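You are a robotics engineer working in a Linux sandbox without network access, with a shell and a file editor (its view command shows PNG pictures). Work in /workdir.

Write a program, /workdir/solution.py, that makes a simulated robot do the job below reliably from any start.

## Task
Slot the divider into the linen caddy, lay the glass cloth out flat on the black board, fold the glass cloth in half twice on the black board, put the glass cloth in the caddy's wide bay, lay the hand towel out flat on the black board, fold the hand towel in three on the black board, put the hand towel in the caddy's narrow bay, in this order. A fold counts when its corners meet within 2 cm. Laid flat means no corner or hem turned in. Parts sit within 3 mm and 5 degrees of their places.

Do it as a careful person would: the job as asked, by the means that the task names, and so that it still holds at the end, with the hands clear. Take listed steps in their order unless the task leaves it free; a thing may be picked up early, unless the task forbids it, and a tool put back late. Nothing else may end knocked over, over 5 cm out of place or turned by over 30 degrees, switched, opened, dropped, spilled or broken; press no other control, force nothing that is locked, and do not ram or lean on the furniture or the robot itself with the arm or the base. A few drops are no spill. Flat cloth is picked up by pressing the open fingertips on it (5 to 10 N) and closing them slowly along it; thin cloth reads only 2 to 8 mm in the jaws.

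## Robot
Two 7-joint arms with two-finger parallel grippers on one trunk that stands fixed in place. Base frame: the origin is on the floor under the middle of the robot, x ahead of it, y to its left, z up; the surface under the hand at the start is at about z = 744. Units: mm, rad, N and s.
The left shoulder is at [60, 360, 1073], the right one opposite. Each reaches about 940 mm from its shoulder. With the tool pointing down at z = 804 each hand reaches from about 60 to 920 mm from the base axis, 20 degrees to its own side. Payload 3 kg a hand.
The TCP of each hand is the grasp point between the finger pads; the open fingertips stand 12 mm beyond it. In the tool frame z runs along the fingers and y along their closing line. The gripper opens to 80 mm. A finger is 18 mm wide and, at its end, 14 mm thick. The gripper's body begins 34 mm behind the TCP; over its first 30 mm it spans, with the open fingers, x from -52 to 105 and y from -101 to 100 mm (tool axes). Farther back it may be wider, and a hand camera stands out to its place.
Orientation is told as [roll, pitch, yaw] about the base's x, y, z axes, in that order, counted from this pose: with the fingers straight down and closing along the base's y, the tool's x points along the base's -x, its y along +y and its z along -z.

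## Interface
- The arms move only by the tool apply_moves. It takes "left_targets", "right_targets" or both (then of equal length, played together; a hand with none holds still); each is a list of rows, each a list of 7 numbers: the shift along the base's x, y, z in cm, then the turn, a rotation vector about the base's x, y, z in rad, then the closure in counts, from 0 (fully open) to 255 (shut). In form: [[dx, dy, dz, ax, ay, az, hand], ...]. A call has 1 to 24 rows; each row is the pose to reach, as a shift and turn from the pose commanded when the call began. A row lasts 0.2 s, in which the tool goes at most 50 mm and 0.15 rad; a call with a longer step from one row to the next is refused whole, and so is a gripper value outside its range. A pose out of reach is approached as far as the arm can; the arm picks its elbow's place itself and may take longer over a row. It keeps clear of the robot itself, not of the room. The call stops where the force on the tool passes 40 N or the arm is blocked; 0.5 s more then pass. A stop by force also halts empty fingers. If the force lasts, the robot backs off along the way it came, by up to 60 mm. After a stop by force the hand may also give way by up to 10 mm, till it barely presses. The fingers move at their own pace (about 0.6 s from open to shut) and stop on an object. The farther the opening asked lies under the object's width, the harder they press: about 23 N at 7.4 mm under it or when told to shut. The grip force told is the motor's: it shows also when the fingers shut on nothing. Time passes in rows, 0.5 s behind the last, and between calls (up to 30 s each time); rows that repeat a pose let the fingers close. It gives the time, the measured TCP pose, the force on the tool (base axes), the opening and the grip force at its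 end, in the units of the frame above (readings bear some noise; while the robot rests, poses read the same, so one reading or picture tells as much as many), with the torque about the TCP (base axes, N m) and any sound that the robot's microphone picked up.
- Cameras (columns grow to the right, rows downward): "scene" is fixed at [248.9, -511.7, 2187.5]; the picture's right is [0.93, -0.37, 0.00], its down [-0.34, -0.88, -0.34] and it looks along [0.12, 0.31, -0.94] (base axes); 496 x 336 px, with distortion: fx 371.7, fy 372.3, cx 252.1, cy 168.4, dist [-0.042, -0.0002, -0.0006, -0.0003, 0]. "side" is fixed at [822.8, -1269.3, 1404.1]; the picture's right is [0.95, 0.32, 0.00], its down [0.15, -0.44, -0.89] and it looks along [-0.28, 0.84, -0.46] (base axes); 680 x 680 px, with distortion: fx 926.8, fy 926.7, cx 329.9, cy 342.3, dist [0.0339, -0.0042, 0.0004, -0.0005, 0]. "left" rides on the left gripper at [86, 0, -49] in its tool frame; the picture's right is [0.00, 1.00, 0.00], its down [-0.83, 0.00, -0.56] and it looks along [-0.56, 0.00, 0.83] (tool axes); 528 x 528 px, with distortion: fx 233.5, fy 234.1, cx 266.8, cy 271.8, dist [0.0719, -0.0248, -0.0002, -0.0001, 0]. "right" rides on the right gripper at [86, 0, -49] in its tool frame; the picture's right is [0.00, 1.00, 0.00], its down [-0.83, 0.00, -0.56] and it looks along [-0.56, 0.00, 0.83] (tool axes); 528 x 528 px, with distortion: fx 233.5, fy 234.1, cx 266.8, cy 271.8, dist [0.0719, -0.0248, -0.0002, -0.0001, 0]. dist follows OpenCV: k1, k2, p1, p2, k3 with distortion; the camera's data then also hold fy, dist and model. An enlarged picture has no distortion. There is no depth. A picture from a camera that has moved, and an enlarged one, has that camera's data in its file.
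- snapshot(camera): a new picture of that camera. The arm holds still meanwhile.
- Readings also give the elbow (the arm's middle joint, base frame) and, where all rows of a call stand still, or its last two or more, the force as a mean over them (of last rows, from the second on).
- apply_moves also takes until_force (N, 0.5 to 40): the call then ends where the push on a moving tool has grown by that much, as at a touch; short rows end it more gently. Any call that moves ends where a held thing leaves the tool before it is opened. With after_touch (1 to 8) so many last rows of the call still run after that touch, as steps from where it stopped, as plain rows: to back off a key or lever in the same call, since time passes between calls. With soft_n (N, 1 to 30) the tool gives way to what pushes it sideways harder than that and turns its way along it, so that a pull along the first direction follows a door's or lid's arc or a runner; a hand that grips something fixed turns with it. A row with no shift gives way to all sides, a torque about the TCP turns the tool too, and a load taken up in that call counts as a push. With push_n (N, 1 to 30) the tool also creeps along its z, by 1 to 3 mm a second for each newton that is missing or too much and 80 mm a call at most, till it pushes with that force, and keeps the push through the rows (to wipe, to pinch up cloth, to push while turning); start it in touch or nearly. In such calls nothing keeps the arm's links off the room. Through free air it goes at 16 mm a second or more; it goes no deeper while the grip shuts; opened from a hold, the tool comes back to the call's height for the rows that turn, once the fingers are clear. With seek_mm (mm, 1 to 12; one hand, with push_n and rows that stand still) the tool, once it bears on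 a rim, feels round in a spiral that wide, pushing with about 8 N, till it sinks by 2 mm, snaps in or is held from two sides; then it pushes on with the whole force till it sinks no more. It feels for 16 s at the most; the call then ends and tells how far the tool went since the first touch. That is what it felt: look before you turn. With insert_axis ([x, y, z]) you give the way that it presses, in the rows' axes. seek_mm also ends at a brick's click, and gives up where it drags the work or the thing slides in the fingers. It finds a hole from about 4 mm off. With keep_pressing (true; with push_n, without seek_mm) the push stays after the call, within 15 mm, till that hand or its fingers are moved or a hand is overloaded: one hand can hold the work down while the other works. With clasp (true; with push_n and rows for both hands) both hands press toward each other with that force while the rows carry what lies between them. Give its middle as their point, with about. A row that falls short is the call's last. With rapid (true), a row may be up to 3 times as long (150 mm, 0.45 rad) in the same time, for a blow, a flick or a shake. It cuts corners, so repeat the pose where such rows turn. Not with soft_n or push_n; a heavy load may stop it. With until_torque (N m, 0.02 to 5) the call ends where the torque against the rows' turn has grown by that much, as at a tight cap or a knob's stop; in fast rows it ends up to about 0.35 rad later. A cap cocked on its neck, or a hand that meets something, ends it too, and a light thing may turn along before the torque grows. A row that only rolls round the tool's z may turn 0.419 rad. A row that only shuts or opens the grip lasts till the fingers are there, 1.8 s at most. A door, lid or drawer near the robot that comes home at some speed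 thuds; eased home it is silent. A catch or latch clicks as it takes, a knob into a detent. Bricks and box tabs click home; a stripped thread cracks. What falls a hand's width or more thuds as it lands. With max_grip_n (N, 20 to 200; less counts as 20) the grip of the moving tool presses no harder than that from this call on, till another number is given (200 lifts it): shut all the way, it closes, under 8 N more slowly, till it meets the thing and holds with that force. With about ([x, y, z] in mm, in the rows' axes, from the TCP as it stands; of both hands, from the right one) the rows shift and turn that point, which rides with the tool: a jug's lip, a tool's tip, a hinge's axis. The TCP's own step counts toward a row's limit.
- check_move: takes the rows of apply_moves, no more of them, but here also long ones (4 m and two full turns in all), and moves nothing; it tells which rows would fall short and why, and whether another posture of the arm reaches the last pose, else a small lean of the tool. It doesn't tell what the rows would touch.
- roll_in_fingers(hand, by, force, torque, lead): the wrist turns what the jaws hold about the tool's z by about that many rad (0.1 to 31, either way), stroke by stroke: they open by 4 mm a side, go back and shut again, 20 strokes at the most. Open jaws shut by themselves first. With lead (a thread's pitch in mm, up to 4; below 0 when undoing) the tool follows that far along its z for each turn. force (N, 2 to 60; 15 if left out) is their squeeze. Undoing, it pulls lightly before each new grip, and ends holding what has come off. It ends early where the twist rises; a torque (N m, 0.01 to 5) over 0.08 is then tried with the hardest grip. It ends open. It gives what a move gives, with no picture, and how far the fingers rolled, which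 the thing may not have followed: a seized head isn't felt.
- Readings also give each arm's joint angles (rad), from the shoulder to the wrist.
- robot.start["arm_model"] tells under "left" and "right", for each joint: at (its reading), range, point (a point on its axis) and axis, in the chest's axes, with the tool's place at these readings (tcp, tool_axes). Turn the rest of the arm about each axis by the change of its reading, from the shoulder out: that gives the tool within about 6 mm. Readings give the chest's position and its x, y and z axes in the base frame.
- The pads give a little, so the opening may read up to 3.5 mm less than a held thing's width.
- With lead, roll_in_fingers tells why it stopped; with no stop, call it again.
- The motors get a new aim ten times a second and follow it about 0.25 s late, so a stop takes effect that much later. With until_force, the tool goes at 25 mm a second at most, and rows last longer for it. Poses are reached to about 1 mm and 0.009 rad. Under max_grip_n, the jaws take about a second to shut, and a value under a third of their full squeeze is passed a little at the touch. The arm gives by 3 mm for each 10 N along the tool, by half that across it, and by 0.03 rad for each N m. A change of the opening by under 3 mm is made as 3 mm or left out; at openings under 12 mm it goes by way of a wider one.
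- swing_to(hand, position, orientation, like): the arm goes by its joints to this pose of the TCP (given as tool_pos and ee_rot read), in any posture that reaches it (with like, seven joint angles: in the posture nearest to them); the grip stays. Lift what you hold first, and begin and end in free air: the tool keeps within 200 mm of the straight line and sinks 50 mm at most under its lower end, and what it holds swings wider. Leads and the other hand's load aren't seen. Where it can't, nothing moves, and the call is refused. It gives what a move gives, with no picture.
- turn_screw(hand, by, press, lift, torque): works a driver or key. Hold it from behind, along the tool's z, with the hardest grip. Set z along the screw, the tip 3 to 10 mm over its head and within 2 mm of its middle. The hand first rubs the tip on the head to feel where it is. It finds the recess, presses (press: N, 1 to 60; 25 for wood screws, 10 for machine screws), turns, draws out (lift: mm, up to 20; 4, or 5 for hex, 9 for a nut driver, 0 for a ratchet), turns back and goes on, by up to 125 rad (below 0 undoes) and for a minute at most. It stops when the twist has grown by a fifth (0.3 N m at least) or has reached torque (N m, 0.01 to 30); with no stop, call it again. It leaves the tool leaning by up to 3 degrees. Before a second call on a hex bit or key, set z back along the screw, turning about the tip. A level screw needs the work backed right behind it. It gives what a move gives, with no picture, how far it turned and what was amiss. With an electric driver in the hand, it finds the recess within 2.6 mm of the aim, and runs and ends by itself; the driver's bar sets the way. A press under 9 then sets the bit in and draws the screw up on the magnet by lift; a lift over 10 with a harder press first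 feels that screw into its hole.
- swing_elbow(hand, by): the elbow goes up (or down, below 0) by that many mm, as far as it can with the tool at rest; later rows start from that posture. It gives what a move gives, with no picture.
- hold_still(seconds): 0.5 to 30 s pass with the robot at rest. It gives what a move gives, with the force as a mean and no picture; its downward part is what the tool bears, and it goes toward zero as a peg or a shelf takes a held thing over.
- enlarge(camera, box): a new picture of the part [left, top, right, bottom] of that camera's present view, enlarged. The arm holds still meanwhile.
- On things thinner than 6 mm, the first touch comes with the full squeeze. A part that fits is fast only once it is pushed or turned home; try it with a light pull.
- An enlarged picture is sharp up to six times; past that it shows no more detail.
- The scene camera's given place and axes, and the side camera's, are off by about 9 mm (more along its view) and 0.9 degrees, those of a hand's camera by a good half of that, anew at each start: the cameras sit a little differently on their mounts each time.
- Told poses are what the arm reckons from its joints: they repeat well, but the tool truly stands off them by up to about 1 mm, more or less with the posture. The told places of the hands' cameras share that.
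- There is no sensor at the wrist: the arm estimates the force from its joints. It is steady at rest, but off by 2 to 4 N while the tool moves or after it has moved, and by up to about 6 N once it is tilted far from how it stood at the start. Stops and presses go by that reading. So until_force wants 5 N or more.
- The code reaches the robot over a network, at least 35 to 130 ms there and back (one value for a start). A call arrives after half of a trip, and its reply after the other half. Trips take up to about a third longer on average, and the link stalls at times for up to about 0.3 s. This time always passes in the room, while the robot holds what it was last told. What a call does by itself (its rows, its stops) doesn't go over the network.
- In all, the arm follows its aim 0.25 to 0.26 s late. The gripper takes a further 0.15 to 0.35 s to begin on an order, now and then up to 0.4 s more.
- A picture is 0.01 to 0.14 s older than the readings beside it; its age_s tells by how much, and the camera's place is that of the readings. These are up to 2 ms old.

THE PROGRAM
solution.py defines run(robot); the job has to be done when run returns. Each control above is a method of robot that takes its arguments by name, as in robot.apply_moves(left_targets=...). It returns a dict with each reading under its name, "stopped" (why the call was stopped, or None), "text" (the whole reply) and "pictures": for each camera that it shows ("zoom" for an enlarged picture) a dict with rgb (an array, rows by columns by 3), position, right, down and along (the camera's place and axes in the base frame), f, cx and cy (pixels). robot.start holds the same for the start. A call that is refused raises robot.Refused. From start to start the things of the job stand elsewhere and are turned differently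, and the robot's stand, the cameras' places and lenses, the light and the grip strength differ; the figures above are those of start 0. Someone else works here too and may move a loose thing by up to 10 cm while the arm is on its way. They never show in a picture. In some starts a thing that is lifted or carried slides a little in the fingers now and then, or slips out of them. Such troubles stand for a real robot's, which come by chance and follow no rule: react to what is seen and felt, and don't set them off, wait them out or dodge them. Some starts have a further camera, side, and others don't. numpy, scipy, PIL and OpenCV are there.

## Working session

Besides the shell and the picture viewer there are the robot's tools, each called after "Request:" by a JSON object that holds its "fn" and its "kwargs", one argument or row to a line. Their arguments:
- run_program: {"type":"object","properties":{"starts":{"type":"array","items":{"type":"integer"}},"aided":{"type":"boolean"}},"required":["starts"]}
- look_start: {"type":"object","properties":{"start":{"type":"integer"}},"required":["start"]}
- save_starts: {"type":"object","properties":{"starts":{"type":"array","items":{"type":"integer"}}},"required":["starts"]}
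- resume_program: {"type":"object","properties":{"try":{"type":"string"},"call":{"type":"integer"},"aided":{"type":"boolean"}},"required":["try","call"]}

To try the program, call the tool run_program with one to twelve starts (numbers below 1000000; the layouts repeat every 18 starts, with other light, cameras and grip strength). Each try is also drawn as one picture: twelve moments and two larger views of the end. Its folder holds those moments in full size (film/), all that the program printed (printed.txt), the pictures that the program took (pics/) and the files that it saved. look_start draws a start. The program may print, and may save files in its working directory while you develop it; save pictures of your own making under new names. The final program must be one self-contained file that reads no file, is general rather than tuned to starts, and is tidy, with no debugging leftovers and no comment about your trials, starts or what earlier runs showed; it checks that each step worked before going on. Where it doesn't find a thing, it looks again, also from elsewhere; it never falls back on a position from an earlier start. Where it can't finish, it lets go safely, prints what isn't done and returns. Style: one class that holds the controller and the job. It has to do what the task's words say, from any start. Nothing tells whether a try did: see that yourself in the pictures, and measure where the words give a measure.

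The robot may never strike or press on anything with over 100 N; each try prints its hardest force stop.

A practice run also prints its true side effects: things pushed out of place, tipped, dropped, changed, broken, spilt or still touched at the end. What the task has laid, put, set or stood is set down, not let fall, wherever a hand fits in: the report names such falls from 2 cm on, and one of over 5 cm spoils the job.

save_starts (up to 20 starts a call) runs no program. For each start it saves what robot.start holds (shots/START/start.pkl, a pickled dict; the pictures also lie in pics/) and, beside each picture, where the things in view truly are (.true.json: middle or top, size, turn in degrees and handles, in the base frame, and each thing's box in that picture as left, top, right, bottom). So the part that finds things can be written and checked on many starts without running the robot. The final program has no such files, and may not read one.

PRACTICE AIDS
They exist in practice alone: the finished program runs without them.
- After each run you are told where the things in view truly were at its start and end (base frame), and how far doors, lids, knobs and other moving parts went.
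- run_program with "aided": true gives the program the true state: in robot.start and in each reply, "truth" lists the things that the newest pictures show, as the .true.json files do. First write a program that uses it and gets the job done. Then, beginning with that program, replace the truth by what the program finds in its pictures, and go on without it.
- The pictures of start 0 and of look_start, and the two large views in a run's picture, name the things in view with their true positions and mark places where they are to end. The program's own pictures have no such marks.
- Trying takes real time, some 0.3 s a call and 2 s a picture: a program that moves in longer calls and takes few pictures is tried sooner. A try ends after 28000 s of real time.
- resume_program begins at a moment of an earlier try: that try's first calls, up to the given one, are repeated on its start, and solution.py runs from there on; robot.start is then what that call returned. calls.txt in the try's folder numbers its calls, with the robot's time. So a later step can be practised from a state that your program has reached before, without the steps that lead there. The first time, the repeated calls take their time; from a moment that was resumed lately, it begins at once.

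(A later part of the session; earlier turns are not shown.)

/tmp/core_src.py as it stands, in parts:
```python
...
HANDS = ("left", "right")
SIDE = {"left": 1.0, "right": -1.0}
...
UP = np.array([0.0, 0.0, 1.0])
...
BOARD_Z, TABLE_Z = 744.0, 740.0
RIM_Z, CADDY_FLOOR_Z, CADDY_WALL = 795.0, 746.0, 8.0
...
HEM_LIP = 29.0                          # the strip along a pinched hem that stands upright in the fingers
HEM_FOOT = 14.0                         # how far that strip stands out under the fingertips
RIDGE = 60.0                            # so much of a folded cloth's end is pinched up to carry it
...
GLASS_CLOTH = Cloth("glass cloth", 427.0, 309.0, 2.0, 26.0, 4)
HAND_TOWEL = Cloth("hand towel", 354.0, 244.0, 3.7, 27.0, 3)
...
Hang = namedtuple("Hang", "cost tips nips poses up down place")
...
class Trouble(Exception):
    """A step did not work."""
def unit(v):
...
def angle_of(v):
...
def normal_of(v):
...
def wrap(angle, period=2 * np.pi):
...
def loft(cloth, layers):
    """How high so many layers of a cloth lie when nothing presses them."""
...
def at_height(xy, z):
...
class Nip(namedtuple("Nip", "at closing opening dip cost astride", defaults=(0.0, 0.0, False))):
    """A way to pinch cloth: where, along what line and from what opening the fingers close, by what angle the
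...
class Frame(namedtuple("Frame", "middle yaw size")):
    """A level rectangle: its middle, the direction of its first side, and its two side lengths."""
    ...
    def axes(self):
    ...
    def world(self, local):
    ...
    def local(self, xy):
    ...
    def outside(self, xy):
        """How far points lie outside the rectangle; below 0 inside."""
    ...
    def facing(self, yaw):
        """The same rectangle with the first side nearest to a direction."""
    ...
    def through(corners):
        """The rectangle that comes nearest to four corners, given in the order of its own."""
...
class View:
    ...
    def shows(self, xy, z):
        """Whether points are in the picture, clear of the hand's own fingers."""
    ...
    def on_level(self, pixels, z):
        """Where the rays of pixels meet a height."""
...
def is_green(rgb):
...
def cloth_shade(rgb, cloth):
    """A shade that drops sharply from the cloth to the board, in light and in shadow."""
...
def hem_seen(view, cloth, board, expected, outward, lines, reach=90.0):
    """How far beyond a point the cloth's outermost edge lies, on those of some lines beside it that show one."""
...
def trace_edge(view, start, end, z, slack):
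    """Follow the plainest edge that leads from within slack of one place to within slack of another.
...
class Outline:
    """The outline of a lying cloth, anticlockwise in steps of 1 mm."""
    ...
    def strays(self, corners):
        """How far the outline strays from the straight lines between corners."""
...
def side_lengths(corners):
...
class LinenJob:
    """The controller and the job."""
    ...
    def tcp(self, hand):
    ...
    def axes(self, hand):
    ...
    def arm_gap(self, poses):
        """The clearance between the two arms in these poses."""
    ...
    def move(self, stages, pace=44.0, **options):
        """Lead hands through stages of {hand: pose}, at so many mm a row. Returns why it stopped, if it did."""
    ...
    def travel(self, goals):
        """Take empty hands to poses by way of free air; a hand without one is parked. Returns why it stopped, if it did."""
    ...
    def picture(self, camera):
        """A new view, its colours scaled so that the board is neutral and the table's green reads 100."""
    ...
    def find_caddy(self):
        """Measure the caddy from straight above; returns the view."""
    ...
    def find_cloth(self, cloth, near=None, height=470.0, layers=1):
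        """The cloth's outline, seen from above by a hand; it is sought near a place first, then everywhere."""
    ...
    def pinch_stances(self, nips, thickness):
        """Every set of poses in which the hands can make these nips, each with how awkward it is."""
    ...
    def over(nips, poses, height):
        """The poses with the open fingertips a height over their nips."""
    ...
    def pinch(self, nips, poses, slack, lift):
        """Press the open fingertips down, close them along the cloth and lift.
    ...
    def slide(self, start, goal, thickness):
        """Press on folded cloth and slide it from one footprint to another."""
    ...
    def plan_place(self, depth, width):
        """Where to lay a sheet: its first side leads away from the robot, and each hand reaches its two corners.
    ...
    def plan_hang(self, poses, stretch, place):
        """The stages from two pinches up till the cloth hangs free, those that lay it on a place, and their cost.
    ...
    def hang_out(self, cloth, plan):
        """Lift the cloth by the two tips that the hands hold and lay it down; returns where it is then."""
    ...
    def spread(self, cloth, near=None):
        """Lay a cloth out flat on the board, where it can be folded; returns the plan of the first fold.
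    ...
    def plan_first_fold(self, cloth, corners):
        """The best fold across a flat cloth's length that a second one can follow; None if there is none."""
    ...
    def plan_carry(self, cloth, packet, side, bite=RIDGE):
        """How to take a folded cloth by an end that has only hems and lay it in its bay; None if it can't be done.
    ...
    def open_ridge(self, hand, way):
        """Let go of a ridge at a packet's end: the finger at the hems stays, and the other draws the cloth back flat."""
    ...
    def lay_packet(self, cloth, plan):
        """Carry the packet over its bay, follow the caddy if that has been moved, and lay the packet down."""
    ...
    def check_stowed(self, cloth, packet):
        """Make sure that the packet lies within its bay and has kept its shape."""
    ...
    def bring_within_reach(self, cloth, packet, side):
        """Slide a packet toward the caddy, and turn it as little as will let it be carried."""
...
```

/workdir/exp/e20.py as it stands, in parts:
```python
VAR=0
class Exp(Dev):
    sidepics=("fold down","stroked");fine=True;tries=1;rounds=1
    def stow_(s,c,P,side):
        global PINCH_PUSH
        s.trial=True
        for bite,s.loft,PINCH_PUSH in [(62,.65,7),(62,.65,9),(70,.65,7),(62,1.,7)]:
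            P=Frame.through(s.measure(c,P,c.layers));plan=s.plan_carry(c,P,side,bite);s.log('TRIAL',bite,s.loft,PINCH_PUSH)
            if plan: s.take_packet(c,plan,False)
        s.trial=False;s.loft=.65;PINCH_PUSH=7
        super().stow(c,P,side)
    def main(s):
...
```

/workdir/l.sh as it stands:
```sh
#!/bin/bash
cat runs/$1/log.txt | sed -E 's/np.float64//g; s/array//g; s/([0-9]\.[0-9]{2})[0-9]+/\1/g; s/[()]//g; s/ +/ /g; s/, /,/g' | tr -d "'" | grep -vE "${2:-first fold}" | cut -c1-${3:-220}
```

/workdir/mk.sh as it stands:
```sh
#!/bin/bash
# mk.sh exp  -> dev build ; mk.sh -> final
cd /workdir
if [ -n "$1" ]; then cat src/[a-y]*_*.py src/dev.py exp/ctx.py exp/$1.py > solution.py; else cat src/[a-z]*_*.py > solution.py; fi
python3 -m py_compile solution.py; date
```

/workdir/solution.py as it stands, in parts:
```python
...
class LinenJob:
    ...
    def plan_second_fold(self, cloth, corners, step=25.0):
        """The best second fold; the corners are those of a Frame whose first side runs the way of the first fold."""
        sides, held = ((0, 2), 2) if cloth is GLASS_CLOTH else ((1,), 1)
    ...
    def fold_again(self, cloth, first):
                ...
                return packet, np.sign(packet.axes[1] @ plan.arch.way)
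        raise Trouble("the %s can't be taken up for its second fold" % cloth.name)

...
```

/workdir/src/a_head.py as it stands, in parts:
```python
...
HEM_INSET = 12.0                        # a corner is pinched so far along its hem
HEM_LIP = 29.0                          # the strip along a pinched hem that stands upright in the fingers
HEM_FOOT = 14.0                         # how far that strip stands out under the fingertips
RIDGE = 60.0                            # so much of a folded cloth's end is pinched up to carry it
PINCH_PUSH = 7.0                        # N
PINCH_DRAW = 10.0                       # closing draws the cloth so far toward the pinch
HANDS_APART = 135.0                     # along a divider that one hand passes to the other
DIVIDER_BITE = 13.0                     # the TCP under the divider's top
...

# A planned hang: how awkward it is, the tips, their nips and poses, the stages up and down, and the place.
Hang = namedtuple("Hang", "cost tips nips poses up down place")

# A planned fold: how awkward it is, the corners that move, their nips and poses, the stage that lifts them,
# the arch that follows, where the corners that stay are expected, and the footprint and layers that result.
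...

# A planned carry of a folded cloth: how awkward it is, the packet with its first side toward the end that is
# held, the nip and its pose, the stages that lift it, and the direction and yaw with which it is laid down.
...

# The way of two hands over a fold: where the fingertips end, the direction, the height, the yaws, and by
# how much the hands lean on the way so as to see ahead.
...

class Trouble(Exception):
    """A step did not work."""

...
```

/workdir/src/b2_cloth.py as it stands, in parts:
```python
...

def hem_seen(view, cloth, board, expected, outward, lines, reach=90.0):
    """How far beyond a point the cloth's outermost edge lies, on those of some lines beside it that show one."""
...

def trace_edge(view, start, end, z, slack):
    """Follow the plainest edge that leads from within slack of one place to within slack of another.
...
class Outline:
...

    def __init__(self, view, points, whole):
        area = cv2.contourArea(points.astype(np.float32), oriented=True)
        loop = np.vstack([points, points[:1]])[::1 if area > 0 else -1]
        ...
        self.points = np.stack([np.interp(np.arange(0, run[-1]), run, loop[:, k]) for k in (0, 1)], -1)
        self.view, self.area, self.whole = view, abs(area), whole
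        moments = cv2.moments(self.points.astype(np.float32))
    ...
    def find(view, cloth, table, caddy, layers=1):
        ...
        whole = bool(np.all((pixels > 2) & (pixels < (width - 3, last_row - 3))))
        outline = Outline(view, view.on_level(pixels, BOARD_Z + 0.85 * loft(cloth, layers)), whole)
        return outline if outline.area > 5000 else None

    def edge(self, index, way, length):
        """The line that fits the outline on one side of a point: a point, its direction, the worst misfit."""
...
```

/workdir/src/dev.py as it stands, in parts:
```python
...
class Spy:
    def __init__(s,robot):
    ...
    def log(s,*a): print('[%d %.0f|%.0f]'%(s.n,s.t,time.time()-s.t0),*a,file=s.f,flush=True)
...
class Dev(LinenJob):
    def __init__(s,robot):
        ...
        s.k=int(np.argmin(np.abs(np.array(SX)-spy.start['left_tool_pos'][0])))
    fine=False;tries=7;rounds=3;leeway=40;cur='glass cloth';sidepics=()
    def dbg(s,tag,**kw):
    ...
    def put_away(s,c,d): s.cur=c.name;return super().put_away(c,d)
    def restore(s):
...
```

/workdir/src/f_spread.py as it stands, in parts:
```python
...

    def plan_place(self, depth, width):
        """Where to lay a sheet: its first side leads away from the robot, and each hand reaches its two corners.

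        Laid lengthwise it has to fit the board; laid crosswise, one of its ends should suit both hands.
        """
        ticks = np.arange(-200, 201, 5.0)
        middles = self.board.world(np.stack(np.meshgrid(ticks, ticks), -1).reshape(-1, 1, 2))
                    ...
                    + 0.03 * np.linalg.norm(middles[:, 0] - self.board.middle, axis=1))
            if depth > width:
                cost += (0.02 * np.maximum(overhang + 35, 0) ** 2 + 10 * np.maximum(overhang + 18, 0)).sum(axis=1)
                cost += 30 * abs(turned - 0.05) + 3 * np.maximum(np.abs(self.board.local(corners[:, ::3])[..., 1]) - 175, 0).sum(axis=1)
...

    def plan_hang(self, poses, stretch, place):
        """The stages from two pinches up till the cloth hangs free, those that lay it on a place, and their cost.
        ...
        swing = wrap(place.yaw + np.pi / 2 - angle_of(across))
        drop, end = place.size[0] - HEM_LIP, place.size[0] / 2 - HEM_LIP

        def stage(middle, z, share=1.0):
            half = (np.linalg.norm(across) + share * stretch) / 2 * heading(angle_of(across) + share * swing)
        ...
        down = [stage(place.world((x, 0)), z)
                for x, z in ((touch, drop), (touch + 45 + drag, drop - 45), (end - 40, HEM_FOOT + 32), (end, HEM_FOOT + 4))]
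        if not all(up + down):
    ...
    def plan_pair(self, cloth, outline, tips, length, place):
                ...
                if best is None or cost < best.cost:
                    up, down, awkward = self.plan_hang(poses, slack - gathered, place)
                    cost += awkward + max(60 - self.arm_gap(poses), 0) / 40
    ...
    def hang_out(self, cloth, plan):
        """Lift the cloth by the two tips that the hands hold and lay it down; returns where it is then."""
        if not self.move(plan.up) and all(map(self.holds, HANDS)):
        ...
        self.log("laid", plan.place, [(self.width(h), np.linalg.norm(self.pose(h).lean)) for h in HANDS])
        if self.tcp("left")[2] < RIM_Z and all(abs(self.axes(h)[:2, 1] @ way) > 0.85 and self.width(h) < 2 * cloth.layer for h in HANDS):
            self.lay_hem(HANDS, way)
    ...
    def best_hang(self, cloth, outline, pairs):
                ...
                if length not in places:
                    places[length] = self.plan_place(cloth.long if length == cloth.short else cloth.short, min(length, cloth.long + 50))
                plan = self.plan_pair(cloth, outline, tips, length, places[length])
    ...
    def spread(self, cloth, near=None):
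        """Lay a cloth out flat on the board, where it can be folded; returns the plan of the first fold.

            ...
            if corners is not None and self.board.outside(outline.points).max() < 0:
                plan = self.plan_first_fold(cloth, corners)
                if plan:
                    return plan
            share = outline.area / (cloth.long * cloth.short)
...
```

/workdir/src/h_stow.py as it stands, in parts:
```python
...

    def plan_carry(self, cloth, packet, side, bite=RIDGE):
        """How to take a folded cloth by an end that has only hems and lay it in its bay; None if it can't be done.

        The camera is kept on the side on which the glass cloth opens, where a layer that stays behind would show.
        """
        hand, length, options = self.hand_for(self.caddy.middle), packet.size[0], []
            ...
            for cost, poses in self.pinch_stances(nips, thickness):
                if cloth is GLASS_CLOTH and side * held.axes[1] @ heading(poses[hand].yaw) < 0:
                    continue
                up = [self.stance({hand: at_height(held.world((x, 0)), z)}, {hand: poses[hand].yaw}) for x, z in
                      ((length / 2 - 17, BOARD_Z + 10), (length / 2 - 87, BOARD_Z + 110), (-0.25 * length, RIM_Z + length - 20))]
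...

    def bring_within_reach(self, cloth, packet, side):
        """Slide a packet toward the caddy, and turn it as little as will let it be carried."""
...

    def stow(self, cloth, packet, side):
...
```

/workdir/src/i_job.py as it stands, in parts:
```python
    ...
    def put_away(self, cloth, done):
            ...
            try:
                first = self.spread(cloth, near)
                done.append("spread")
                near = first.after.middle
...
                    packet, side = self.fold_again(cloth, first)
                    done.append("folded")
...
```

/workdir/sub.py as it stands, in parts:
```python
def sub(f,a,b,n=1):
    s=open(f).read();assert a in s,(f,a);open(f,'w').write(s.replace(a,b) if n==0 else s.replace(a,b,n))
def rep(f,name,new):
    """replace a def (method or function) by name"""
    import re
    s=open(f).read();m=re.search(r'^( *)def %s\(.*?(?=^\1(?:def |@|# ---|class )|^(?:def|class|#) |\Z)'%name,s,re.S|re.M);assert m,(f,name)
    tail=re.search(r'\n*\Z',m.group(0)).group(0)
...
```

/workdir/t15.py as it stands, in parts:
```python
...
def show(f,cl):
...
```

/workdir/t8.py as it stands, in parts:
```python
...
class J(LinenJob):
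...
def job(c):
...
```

View /workdir/view/a.png

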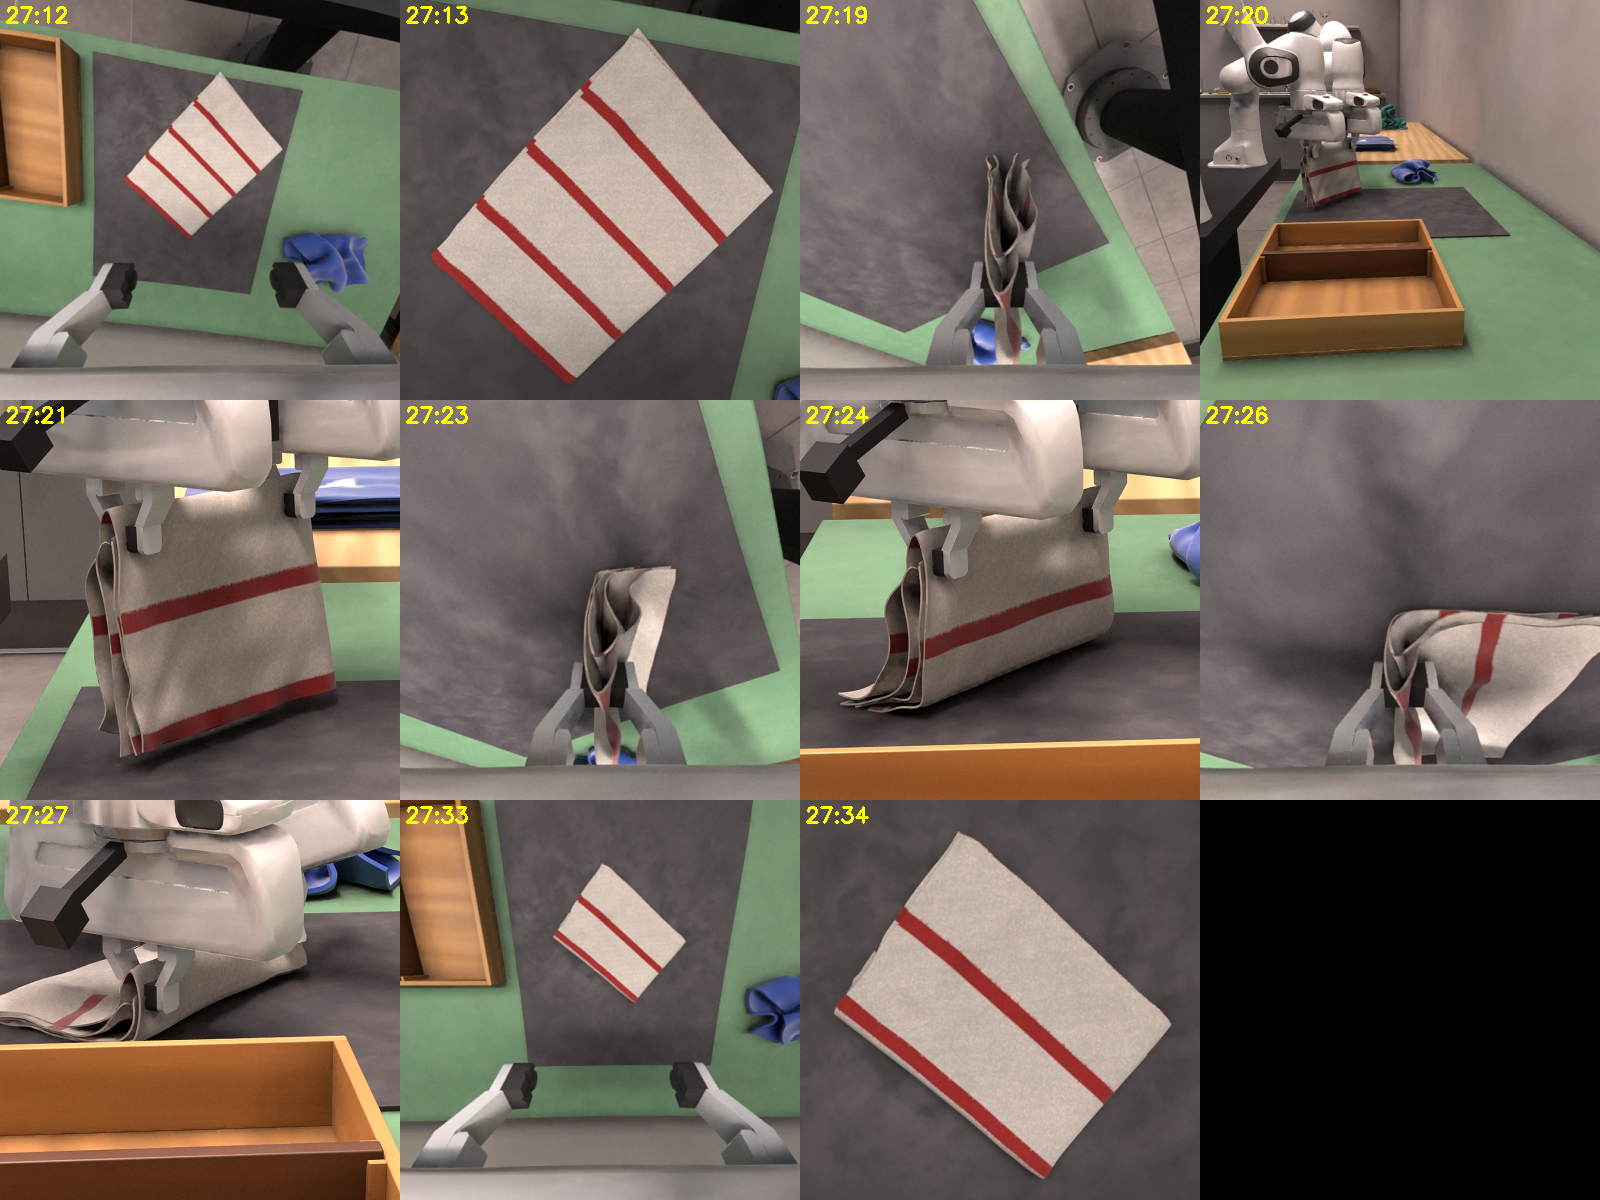

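```bash
cd /workdir && rm -rf src_b47 && cp -r src src_b47 && cat > src/g_fold.py <<'EOF'

    # ------------------------------------------------------------------ folding

    def measure(self, cloth, frame, layers):
        """The outline and the corners of a folded cloth that should have the size of a footprint and lie about there."""
        outline = self.find_cloth(cloth, frame.middle, 380.0, layers)
        corners, blunt = outline.corners(frame.yaw)
        errors = side_lengths(corners) - np.tile(frame.size, 2)
        self.dbg("measured", outline=outline.points, layers=layers, size=frame.size, errors=errors, blunt=blunt, strays=outline.strays(corners), corners=corners.round().tolist())
        if np.abs(errors * (2, 1, 2, 1)).max() > self.leeway or outline.strays(corners) > 16:
            raise Trouble("the %s isn't folded true" % cloth.name)
        return outline, corners

    def approach(self, cloth, outline, plan, wary):
        """Take the hands over their nips; if wary, False where the cloth no longer lies within its outline."""
        if self.travel(self.over(plan.nips, plan.poses, 135)):
            return False
        shown = np.concatenate([outline.edges_shown(self.picture(hand), cloth) for hand in plan.nips])
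        self.dbg("pair", shown=np.mean(shown), count=len(shown), nips={h: tuple(n) for h, n in plan.nips.items()})
        return not wary or np.sum(~shown) <= 0.2 * len(shown)

    def shove(self, cloth, frame, layers, middle, suits):
        """Slide a folded cloth to a place on the board, turning it as little as makes its footprint suit."""
        goals = (Frame(middle, frame.yaw + swing, frame.size) for swing in sorted(np.arange(5, -6, -1) * 0.35, key=abs))
        goal = next((g for g in goals if self.board.outside(g.corners()).max() < -8
                     and all(suits(g._replace(yaw=g.yaw + play)) for play in (-0.15, 0.15))), None)
        if goal is None:
            raise Trouble("the %s can't be brought within reach" % cloth.name)
        self.slide(frame, goal, layers * cloth.layer / 2)

    def plan_fold(self, cloth, corners, layers):
        """How to fold a cloth across the side between its first two corners, into so many layers; or None.

        Both hands pinch up the line of the fold, and the cloth hangs from it. The part that is laid down
        underneath has the longer way round, so it is given a little more.
        """
        length, width = Frame.through(corners).size
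        depth = length * (2 / 3 if cloth is HAND_TOWEL and layers == 2 else 1 / 2)
        share, dip = (depth + self.more + 0.5 * loft(cloth, layers)) / length, layers % 2 * cloth.layer / 100
        place, options = self.plan_place(depth, width, True), []
        for ring in (corners, np.roll(corners, 2, axis=0)):
            right, left = ring[1:3] + share * (ring[::3] - ring[1:3])
            across, closing = unit(left - right), Frame.through(corners).axes[0]
            if abs(wrap(angle_of(across) - 1.25)) < 1.7:
                nips = {h: Nip(end - SIDE[h] * CREASE_INSET * across, closing, 70.0, dip) for h, end in zip(HANDS, (left, right))}
                for cost, poses in self.pinch_stances(nips, layers / 2 * cloth.layer):
                    up, down, awkward = self.plan_hang(poses, 2.0, place, loft(cloth, layers))
                    options.append(Hang(cost + awkward + max(60 - self.arm_gap(poses), 0) / 40, (), nips, poses, up, down, place))
        return min((plan for plan in options if plan.cost < 2.5), key=lambda plan: plan.cost, default=None)

    def fold(self, cloth, outline, plan, wary):
        """Pinch up the line of a fold and lay the cloth down folded; False if it hasn't been taken up."""
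        if not (self.approach(cloth, outline, plan, wary) and self.pinch(plan.nips, plan.poses, 6.0, 30 * UP)):
            return False
        self.hang_out(cloth, plan)
        return True

    def fold_again(self, cloth, sheet):
        """Make the second fold of a cloth that lies about a footprint, its crease ahead.

        Returns the packet's footprint, with its first side leading to an end that has only hems.
        """
        for attempt in range(7):
            outline, corners = self.measure(cloth, sheet, 2)
            sheet = Frame.through(corners)._replace(size=sheet.size)
            corners = np.roll(corners, int(cloth is GLASS_CLOTH), axis=0)
            plan = self.plan_fold(cloth, corners, cloth.layers) if self.board.outside(corners).max() < 15 else None
            self.log("second fold", plan and plan.cost)
            if plan is None:
                lying = Frame.through(corners)
                self.shove(cloth, lying, 2, self.plan_place(*lying.size + 40, True).middle,
                           lambda goal: self.plan_fold(cloth, goal.corners(), cloth.layers))
            elif self.fold(cloth, outline, plan, attempt < 4):
                crease = np.sign((plan.nips["left"].at - plan.nips["right"].at) @ sheet.axes[0])
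                return plan.place.facing(plan.place.yaw - crease * np.pi / 2)
        raise Trouble("the %s can't be taken up for its second fold" % cloth.name)
EOF
cat > /tmp/p.py <<'EOF'
from sub import *
import re
A,B,C,D,E,F,G,H,I=['src/'+n+'.py' for n in 'a_head b2_cloth c_motion d_look e_pinch f_spread g_fold h_stow i_job'.split()]
def cut(f,a,b):
    s=open(f).read();i=s.index(a);j=s.index(b,i);open(f,'w').write(s[:i]+s[j:])
cut(A,"# A planned fold:","# A planned carry")
cut(A,"# The way of two hands over a fold","\nclass Trouble")
cut(A,"PINCH_DRAW","HANDS_APART")
sub(A,"HEM_LIP = ","CREASE_INSET = 25.0                     # and the line of a fold so far from its ends\nHEM_LIP = ")
sub(A,"the tips, their nips and poses, the stages up and down, and the place.","the tips that are taken (none for a fold), the nips and their poses,\n# the stages up and down, and the place.")
cut(B,"def hem_seen(","def trace_edge(")
sub(B,"def __init__(self, view, points, whole):\n","def __init__(self, view, pixels, z, whole):\n        points = view.on_level(pixels, z)\n")
sub(B,"self.view, self.area, self.whole = view, abs(area), whole","self.view, self.z, self.area, self.whole = view, z, abs(area), whole")
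sub(B,"Outline(view, view.on_level(pixels, BOARD_Z + 0.85 * loft(cloth, layers)), whole)","Outline(view, pixels, BOARD_Z + 0.85 * loft(cloth, layers), whole)")
sub(B,"    def edge(self, index, way, length):",'''    def edges_shown(self, view, cloth):
        """For each point of the outline that is in another view, whether the cloth ends near it there too."""
        along = np.roll(self.points, -8, axis=0) - np.roll(self.points, 8, axis=0)
        grid = self.points[:, None] + np.array([[0.7], [-0.7]]) * normal_of(along.T).T[:, None]
        colours = cv2.blur(view.colours(grid, self.z), (1, 9))
        inner, outer = cloth_shade(colours, cloth).T
        return ((inner > outer + 0.17) & ~is_green(colours[:, 0]))[view.shows(grid, self.z).all(axis=1)]

    def edge(self, index, way, length):''')
sub(F,"def plan_place(self, depth, width):","def plan_place(self, depth, width, final):")
sub(F,"Laid lengthwise it has to fit the board; laid crosswise, one of its ends should suit both hands.","A final place has to be on the board; at any other, one of the sheet's ends should suit both hands.")
sub(F,"            if depth > width:\n","            if final:\n")
sub(F,"min(length, cloth.long + 50))","min(length, cloth.long + 50),\n                                                     length == cloth.short)")
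sub(F,"def plan_hang(self, poses, stretch, place):","def plan_hang(self, poses, stretch, place, thickness):")
sub(F,"place.size[0] / 2 - HEM_LIP\n","place.size[0] / 2 - HEM_LIP\n        low = HEM_FOOT + 0.7 * thickness\n")
sub(F,"(end - 40, HEM_FOOT + 32), (end, HEM_FOOT + 4))","(end - 40, low + 28), (end, low))")
sub(A,"HEM_FOOT = 14.0 ","HEM_FOOT = 16.0 ")
sub(F,"slack - gathered, place)","slack - gathered, place, cloth.layer)")
sub(F,'''        if self.tcp("left")[2] < RIM_Z and all(abs(self.axes(h)[:2, 1] @ way) > 0.85 and self.width(h) < 2 * cloth.layer for h in HANDS):''',
'''        by_hem = all(abs(self.axes(h)[:2, 1] @ way) > 0.85 and self.width(h) < 2 * cloth.layer for h in HANDS)
        if self.tcp("left")[2] < RIM_Z and (by_hem or not plan.tips):''')
sub(F,"by the two tips that the hands hold","by what the two hands hold")
sub(F,'''                plan = self.plan_first_fold(cloth, corners)
                if plan:
                    return plan''','''                plan = self.plan_fold(cloth, np.roll(corners, np.argmax(side_lengths(corners)), axis=0), 2)
                self.log("first fold", plan and plan.cost)
                if plan:
                    return outline, plan''')
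sub(F,"returns the plan of the first fold.","returns its outline and the first fold.")
sub(I,'''                first = self.spread(cloth, near)
                done.append("spread")
                near = first.after.middle
                if self.fold(cloth, first, attempt % 3 < 2):
                    packet, side = self.fold_again(cloth, first)''','''                outline, first = self.spread(cloth, near)
                done.append("spread")
                near = outline.middle
                if self.fold(cloth, outline, first, attempt % 3 < 2):
                    packet = self.fold_again(cloth, first.place)''')
sub(I,"packet, side)","packet)")
sub(H,'''packet, side, bite=RIDGE):
        """How to take a folded cloth by an end that has only hems and lay it in its bay; None if it can't be done.

        The camera is kept on the side on which the glass cloth opens, where a layer that stays behind would show.
        """''','''packet, bite=RIDGE):
        """How to take a folded cloth by an end that has only hems and lay it in its bay; None if it can't be done."""''')
cut(H,"                if cloth is GLASS_CLOTH and side * held","                up = [self")
rep(H,'take_packet','''
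    def take_packet(self, cloth, plan):
        """Pinch up a packet's end and lift it; False, with the packet lying as before, if too little is held."""
        (hand,), out = plan.nips, plan.packet.axes[0]
        if not self.pinch(plan.nips, plan.poses, 7.0, at_height(-16 * out, 50)):
            return False
        self.dbg("peeled", w=self.width(hand))
        if self.width(hand) > 0.5 * cloth.layers * cloth.layer:
            return True
        self.move(plan.up[:1], 20.0)
        self.open_ridge(hand, out)
        return False
''')
cut(H,"    def bring_within_reach(","    def stow(")
rep(H,'stow','''
    def stow(self, cloth, packet):
        """Put a folded cloth into its bay; how much of its end is taken changes from one try to the next."""
        size = packet.size
        for attempt, more in enumerate((2, 10, 6) * 3):
            self.find_caddy()
            outline, corners = self.measure(cloth, packet._replace(size=size).facing(packet.yaw + np.pi / 2), cloth.layers)
            packet = Frame.through(corners).facing(packet.yaw)
            plan = self.plan_carry(cloth, packet, RIDGE + more)
            if plan is None or self.board.outside(corners).max() > -5:
                middle = self.board.world(np.clip(self.board.local(self.caddy.middle), (0, -60), 60))
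                self.shove(cloth, packet, cloth.layers, middle, lambda goal: self.plan_carry(cloth, goal))
            elif self.approach(cloth, outline, plan, attempt % 3 < 2) and self.take_packet(cloth, plan):
                self.lay_packet(cloth, plan)
                return self.check_stowed(cloth, packet)
        raise Trouble("the folded %s can't be taken up whole" % cloth.name)
''')
sub(H,"                self.shove(","                packet = self.shove(")
sub(G,"        self.slide(frame, goal, layers * cloth.layer / 2)\n","        self.slide(frame, goal, layers * cloth.layer / 2)\n        return goal\n")
sub(G,"makes its footprint suit.","makes its footprint suit; returns that.")
sub(G,'''                self.shove(cloth, lying, 2, self.plan_place(*lying.size + 40, True).middle,
                           lambda goal: self.plan_fold(cloth, goal.corners(), cloth.layers))
''','''                goal = self.shove(cloth, lying, 2, self.plan_place(*lying.size + 40, True).middle,
                                  lambda frame: self.plan_fold(cloth, frame.corners(), cloth.layers))
                sheet = Frame(goal.middle, sheet.yaw + goal.yaw - lying.yaw, sheet.size)
''')
sub('src/dev.py',"fine=False;","fine=False;more=1.;")
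open('exp/e20.py','w').write('''VAR=10
class Exp(Dev):
    sidepics=('taut','carry','peeled','laid');tries=1;rounds=2
    def lay_hem(s,*a):
        s.robot.snapshot(camera='right');s.dbg('laid');super().lay_hem(*a)
    def main(s):
        s.restore();c=(GLASS_CLOTH,HAND_TOWEL)[VAR//10];s.cur=c.name
        if VAR//10: s.heap=None
        s.put_away(c,[])
''')
EOF
PYTHONPATH=. python3 /tmp/p.py && echo APPLIED && ./v.sh e20 0 && cat t8.py t14.py off.py | head -70
```

```text
APPLIED
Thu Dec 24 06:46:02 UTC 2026
from off import *
class R:
    start=pickle.load(open('shots/0/start.pkl','rb'))
class J(LinenJob):
    out=[]
    def log(s,*a):
        if a[0]=='first fold?':s.out.append('%d/%d:%s,%s,%s'%(a[1],a[2],*['%.1f'%x if x is not None else '-' for x in a[3:]]))
    def dbg(s,*a,**k):pass
def job(c):
    j=J(R());j.board=Frame(np.array(c,float),0.,np.array([520.,440]));j.caddy=Frame(j.board.world((-95,-433)),0.,CADDY_SIZE);j.table=Frame(j.board.world((55,-58)),0.,np.array([690.,1400]));j.slot=23.;return j
BOARDS=[(525,28),(675,-22),(625,-272),(525,-222),(575,-22),(625,28),(575,-322),(525,-72),(525,-372),(625,-222),(525,-272)]
if __name__=='__main__':
  for c in BOARDS:
    j=job(c)
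    for cl in(GLASS_CLOTH,HAND_TOWEL):
        t=time.time();j.out=[];pl=j.plan_place(cl.long,cl.short,True);p=j.plan_first_fold(cl,pl.corners())
        print(c,cl.name[0],pl.middle-c,'%.2f'%pl.yaw,*j.out,'%.1fs'%(time.time()-t))
from t8 import *
from multiprocessing import Pool
def f(c):
    j=job(c);out=[]
    for cl in(GLASS_CLOTH,HAND_TOWEL):
        j.heap=Frame(j.board.world((170,380)),0.,np.array([190.,220])) if cl is GLASS_CLOTH else None
        A=j.plan_place(cl.long,cl.short);r=[];t=time.time()
        for dx,dy,da in((0,0,0),(15,25,-.12),(15,-25,.12),(-15,25,-.12),(-15,-25,.12),(0,0,-.2)):
            F=Frame(A.middle+(dx,dy),A.yaw+da,A.size);p=j.plan_first_fold(cl,F.corners());q=p and j.plan_second_fold(cl,p.after.corners())
            r.append('%s%.1f/%.1f'%('><'[int(p.arch.way[0]<0)],p.cost,q.cost) if p else '--')
        out.append('%s %s %.2f %s %.1fs'%(cl.name[0],A.middle-c,A.yaw,' '.join(r),(time.time()-t)/6))
    return '%s\n  %s\n  %s'%(c,*out)
if __name__=='__main__':
    for o in Pool(2).map(f,BOARDS):print(o)
import glob,pickle,os,sys,time
import numpy as np,cv2
from mont import *
np.set_printoptions(precision=2,suppress=True,linewidth=200)
for f in sorted(glob.glob('/workdir/src/[a-y]*_*.py')): pass
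_src=''.join(open(f).read() for f in sorted(glob.glob('/workdir/src/[a-y]*_*.py')))
open('/tmp/core_src.py','w').write(_src)
exec(compile(_src,'/tmp/core_src.py','exec'))
def load(f):
    d=pickle.load(open(f,'rb'));d['pic']['rgb']=np.ascontiguousarray(cv2.imdecode(d['pic']['rgb'],1)[:,:,::-1]);d['file']=f;return d
def loadrun(r): return [load(f) for f in sorted(glob.glob(r+'/p*.pkl'))]
```

```bash
cd /workdir && cat > t14.py <<'EOF'
from t8 import *
from multiprocessing import Pool
J.more=1.
def _slide(s,a,b,t):
    s.travel=lambda *a:True
    LinenJob.slide(s,a,b,t)
J.slide=_slide
def f(c):
    j=job(c);out=[]
    for cl in(GLASS_CLOTH,HAND_TOWEL):
        j.heap=Frame(j.board.world((170,380)),0.,np.array([190.,220])) if cl is GLASS_CLOTH else None
        A=j.plan_place(cl.long,cl.short,True);r=[];t=time.time();S=lambda F:'%s%.2f'%((F.middle-c).astype(int),F.yaw)
        for dx,dy,da in((15,25,-.12),(15,-25,.12),(-15,-25,-.12),(0,0,0)):
            F=Frame(A.middle+(dx,dy),A.yaw+da,A.size);p=j.plan_fold(cl,F.corners(),2);r.append('%.1f'%p.cost if p else '--')
        try:
            r.append(S(p.place));k=np.roll(p.place.corners(),int(cl is GLASS_CLOTH),axis=0);q=j.plan_fold(cl,k,cl.layers)
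            if q is None:
                L=Frame.through(k);g=j.shove(cl,L,2,j.plan_place(*L.size+40,True).middle,lambda fr:j.plan_fold(cl,fr.corners(),cl.layers));r.append('shove%.1f'%(g.yaw-L.yaw));q=j.plan_fold(cl,g.corners(),cl.layers)
            r.append('2nd %.1f %s'%(q.cost,S(q.place)))
            for sg in(-1,1):
                P=q.place.facing(q.place.yaw+sg*np.pi/2);w=j.plan_carry(cl,P);r.append('carry %.1f'%w.cost if w else 'nocarry')
        except Exception as e: r.append(repr(e))
        out.append('%s %s %s %.1fs'%(cl.name[0],S(A),' '.join(r),(time.time()-t)))
    return '%s\n  %s\n  %s'%(c,*out)
if __name__=='__main__':
    for o in Pool(2).map(f,BOARDS):print(o)
EOF
python3 t14.py
```

```text
(525, 28)
  g [0 0]0.05 0.0 0.2 0.2 0.0 [0 0]0.05 2nd 1.7 [0 0]0.05 carry 0.2 carry 0.2 4.1s
  h [0 0]0.05 0.0 0.0 0.0 0.0 [0 0]0.05 2nd 0.0 [0 0]0.05 carry 0.2 carry 0.2 3.1s
(675, -22)
  g [-25  20]0.00 0.1 0.1 0.1 0.0 [0 0]0.05 2nd 1.7 [0 0]0.05 carry 0.2 carry 0.2 4.5s
  h [-55   0]0.05 0.0 0.0 0.0 0.0 [-5  0]0.05 2nd 0.0 [0 0]0.05 carry 0.2 carry 0.2 2.7s
(625, -272)
  g [-20  30]0.05 0.0 0.0 0.0 0.0 [-50  25]0.05 shove-0.7 2nd 1.9 [-50  40]0.05 carry 0.2 carry 0.2 12.0s
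  h [-25  15]0.45 1.0 1.2 1.2 0.9 [-65  55]0.05 2nd 0.3 [-30  25]0.05 carry 0.2 carry 0.2 3.2s
(525, -222)
  g [ 5 10]0.15 0.1 0.2 0.1 0.2 [0 0]0.05 2nd 1.6 [0 0]0.05 carry 0.2 carry 0.2 4.3s
  h [ 0 30]0.05 0.2 0.8 0.2 0.2 [0 0]0.05 2nd 0.3 [0 0]0.05 carry 0.2 carry 0.2 3.6s
(575, -22)
  g [0 0]0.05 0.0 0.2 0.2 0.0 [0 0]0.05 2nd 1.6 [0 0]0.05 carry 0.2 carry 0.2 4.3s
  h [0 0]0.05 0.0 0.0 0.0 0.0 [0 0]0.05 2nd 0.0 [0 0]0.05 carry 0.2 carry 0.2 3.7s
(625, 28)
  g [-25 -20]0.00 0.1 0.2 0.2 0.2 [0 0]0.05 2nd 2.3 [0 0]0.05 carry 0.2 carry 0.2 4.1s
  h [-30 -10]0.05 0.0 0.1 0.0 0.0 [0 0]0.05 2nd 0.0 [0 0]0.05 carry 0.2 carry 0.2 3.6s
(575, -322)
  g [-5 15]0.15 0.0 0.2 0.0 0.0 [-40  25]0.05 shove-0.7 2nd 1.9 [-40  45]0.05 carry 0.2 carry 0.2 12.1s
  h [-25  15]0.40 1.4 1.5 1.2 1.3 [-60  50]0.05 2nd 0.6 [-25  30]0.05 carry 0.2 carry 0.2 4.0s
(525, -72)
  g [5 0]0.05 0.0 0.2 0.2 0.0 [0 0]0.05 2nd 1.4 [0 0]0.05 carry 0.2 carry 0.2 4.9s
  h [0 0]0.05 0.0 0.0 0.0 0.0 [0 0]0.05 2nd 0.0 [0 0]0.05 carry 0.2 carry 0.2 3.3s
(525, -372)
  g [-5 15]0.15 0.0 0.4 0.0 0.1 [-40  25]0.05 shove-0.7 2nd 1.9 [-40  50]0.05 carry 0.2 carry 0.2 13.0s
  h [-25  15]0.40 1.3 1.7 1.4 1.5 [-55  55]0.05 2nd 0.9 [-30  30]0.05 carry 0.2 carry 0.2 3.6s
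(625, -222)
  g [-20  30]0.05 0.0 0.0 0.0 0.0 [-25  10]0.05 shove1.4 2nd 0.6 [-25  20]0.05 carry 0.2 carry 0.2 8.3s
  h [-55  60]0.05 0.0 0.5 0.0 0.0 [-45  30]0.05 2nd 0.1 [-5  5]0.05 carry 0.2 carry 0.2 3.4s
(525, -272)
  g [ 0 10]0.15 0.0 0.1 0.0 0.0 [0 0]0.05 shove0.0 2nd 1.5 [0 0]0.05 carry 0.2 carry 0.2 7.8s
  h [-10  45]0.10 0.1 0.9 0.4 0.6 [-5  5]0.05 2nd 0.6 [0 0]0.05 carry 0.2 carry 0.2 3.5s
```

```bash
cd /workdir && cat > /tmp/p.py <<'EOF'
from sub import *
A,B,C,D,E,F,G,H,I=['src/'+n+'.py' for n in 'a_head b2_cloth c_motion d_look e_pinch f_spread g_fold h_stow i_job'.split()]
sub(F,"np.arange(-200, 201, 5.0)","np.linspace(-1, 1, 41) * (100 if final else 200)")
rep(G,'shove','''
    def shove(self, cloth, frame, layers, middle, plan_next):
        """Slide a folded cloth to a place on the board, turned as best suits the next step; returns its footprint."""
        best = np.inf, None
        for swing in sorted(np.arange(4, -5, -1) * 0.43, key=abs):
            goal = Frame(middle, frame.yaw + swing, frame.size)
            if 0.2 * abs(swing) < best[0] and self.board.outside(goal.corners()).max() < -8:
                plans = [plan_next(goal._replace(yaw=goal.yaw + play)) for play in (-0.15, 0.15)]
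                cost = 0.2 * abs(swing) + max(plan.cost if plan else np.inf for plan in plans)
                best = (cost, goal) if cost < best[0] - 0.05 else best
        if best[1] is None:
            raise Trouble("the %s can't be brought within reach" % cloth.name)
        self.slide(frame, best[1], layers * cloth.layer / 2)
        return best[1]
''')
sub(G,"            if plan is None:\n                lying","            if plan is None or plan.cost > 1.0 + attempt:\n                lying")
sub('t14.py',"if q is None:","if q is None or q.cost>1:")
EOF
PYTHONPATH=. python3 /tmp/p.py && echo APPLIED && python3 t14.py | grep ' g ' && ./v.sh e20 0
```

```text
APPLIED
  g [0 0]0.05 0.0 0.2 0.2 0.0 [0 0]0.05 shove0.9 2nd 0.7 [0 0]0.05 carry 0.2 carry 0.2 6.9s
  g [-25  20]0.00 0.1 0.1 0.1 0.0 [0 0]0.05 shove0.9 2nd 0.7 [0 0]0.05 carry 0.2 carry 0.2 6.7s
  g [-20  30]0.05 0.0 0.0 0.0 0.0 [-50  25]0.05 shove1.3 2nd 0.6 [-50  40]0.05 carry 0.2 carry 0.2 5.9s
  g [ 5 10]0.15 0.1 0.2 0.1 0.2 [0 0]0.05 shove1.3 2nd 0.6 [0 0]0.05 carry 0.2 carry 0.2 6.7s
  g [0 0]0.05 0.0 0.2 0.2 0.0 [0 0]0.05 shove0.9 2nd 0.7 [0 0]0.05 carry 0.2 carry 0.2 6.3s
  g [-25 -19]0.00 0.1 0.2 0.2 0.2 [0 0]0.05 shove0.9 2nd 0.7 [0 0]0.05 carry 0.2 carry 0.2 6.7s
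  g [-5 15]0.15 0.0 0.2 0.0 0.0 [-40  25]0.05 shove1.3 2nd 0.6 [-40  45]0.05 carry 0.2 carry 0.2 6.7s
  g [5 0]0.05 0.0 0.2 0.2 0.0 [0 0]0.05 shove0.9 2nd 0.7 [0 0]0.05 carry 0.2 carry 0.2 6.7s
  g [-5 15]0.15 0.0 0.4 0.0 0.1 [-40  25]0.05 shove1.3 2nd 1.1 [-40  50]0.05 carry 0.2 carry 0.2 7.3s
  g [-20  30]0.05 0.0 0.0 0.0 0.0 [-25  10]0.05 shove1.3 2nd 0.6 [-25  20]0.05 carry 0.2 carry 0.2 3.7s
  g [ 0 10]0.15 0.0 0.1 0.0 0.0 [0 0]0.05 shove1.3 2nd 0.6 [0 0]0.05 carry 0.2 carry 0.2 4.7s
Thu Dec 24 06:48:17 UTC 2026
```

Request:
{"fn": "resume_program", "kwargs": {
  "try": "022_start27",
  "call": 137,
  "aided": true
}}

```text
start 27: the program ran to its end; ended at 319 s after 46 calls; force stops 0; side effects: linen glass cloth on the floor; picture: runs/048_start27/film.png
truly, at the start (base frame, mm): divider middle [741.0, -730.0, 766.0], turned 18.0 degrees; glass cloth middle [471.0, 39.0, 774.0], its own corners [[492.0, 18.0, 741.0], [493.0, -76.0, 757.0], [534.0, 0.0, 755.0], [405.0, 177.0, 741.0]], 16% lying open; black board top [575.0, -322.0, 744.0], turned -90.0 degrees; caddy's wide bay top [480.0, -836.0, 746.0], turned -90.0 degrees; hand towel middle [689.0, 56.0, 761.0], its own corners [[715.0, 52.0, 743.0], [744.0, -43.0, 765.0], [772.0, 33.0, 761.0], [710.0, 181.0, 746.0]], 31% lying open; caddy's narrow bay top [480.0, -651.0, 746.0], turned -90.0 degrees; linen caddy middle [480.0, -755.0, 767.0], turned -90.0 degrees
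truly, at the end (base frame, mm): divider middle [479.0, -733.0, 772.0], turned 90.0 degrees; glass cloth middle [231.0, -421.0, 8.0], its own corners [[152.0, -595.0, 5.0], [113.0, -309.0, 5.0], [278.0, -240.0, 2.0], [301.0, -537.0, 1.0]], 41% lying open; black board top [575.0, -322.0, 744.0], turned -90.0 degrees; caddy's wide bay top [478.0, -836.0, 746.0], turned -90.0 degrees; hand towel middle [689.0, 56.0, 761.0], its own corners [[715.0, 52.0, 743.0], [744.0, -43.0, 765.0], [772.0, 33.0, 761.0], [710.0, 181.0, 746.0]], 31% lying open; caddy's narrow bay top [478.0, -651.0, 746.0], turned -90.0 degrees; linen caddy middle [478.0, -755.0, 767.0], turned -90.0 degrees
```

```bash
cd /workdir && ./l.sh '048*' 'zzz' && python3 pv.py 6 270 side,left,right '048*' 5 200
```

```text
[9 255|16] flat? [2.8 1.5 2.1 7.1] -7.68 3.43 6.21 1.03 -0.40
[9 255|16] DBG look {} [[813,-419,748],[733,-127,754],[314,-227,746],[399,-531,747]] 1.0
[9 255|16] first fold 0.06
[12 259|21] DBG pair {shown: 1.0,count: 1214} [[813,-419,748],[733,-127,754],[314,-227,746],[399,-531,747]] 1.0
[14 268|48] pinched [left,False,1.90,7.3,33.2,6.8,right,False,1.90,3.5,9.9,7.2]
[15 270|56] lifted [2.8,3.5]
[16 273|71] DBG taut {} [[285,-482,772],[263,-180,761],[256,-153,778],[259,-465,776]] 0.1
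[19 277|93] laid Framemiddle=[ 529.5,-302.7],yaw=0.04,size=[214.7,313.3] [2.8,0.00,3.5,0.00]
[20 277|95] DBG laid {} [[446,-479,745],[409,-170,747],[424,-147,747],[439,-462,752]] 0.46
[28 284|121] DBG measured {layers: 2,size: [214.7,313.3],errors: [-10.3,2.3,-19.4,17.8],blunt: 4.56,strays: 22.91} [[457,-480,745],[420,-170,748],[435,-148,747],[453,-463,752]] 0.51
[28 284|121] TROUBLE the glass cloth isnt folded true
[35 292|132] flat? [-104.5 -109.9 -113.4 -93.5] 9.72 2.97 22.87 0.52 -34.93
[35 292|132] DBG look {} [[457,-480,745],[420,-170,748],[435,-148,747],[453,-463,752]] 0.51
[35 292|132] option 0.22 [[ 653.9,-455.7],[ 636.6,-138.1]] 309.0 0.76
[35 292|132] DBG pair {} [[457,-480,745],[420,-170,748],[435,-148,747],[453,-463,752]] 0.51
[38 304|175] pinched [left,True,2.60,2.4,41.9,7.2,right,False,2.90,5.9,6.8,6.7]
[39 306|184] lifted [2.4,3.5]
[40 310|217] laid Framemiddle=[ 569.5,-307.8],yaw=0.14,size=[427.,309.] [2.4,0.00,3.5,0.00]
[44 317|263] TROUBLE the glass cloth would not lie flat
[46 319|265] EXC Traceback most recent call last:
 File "solution.py",line 1844,in run
 try: j.main
 ~~~~~~^^
 File "solution.py",line 1863,in main
 s.put_awayc,[]
 ~~~~~~~~~~^^^^^^
 File "solution.py",line 1825,in put_away
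 def put_aways,c,d: s.cur=c.name;return super.put_awayc,d
 ~~~~~~~~~~~~~~~~^^^^^
 File "solution.py",line 1766,in put_away
 raise Trouble"the %s has been tried %d times" % cloth.name,attempt + 1
<run_path>.Trouble: the glass cloth has been tried 2 times

[46 319|265] END
13
```

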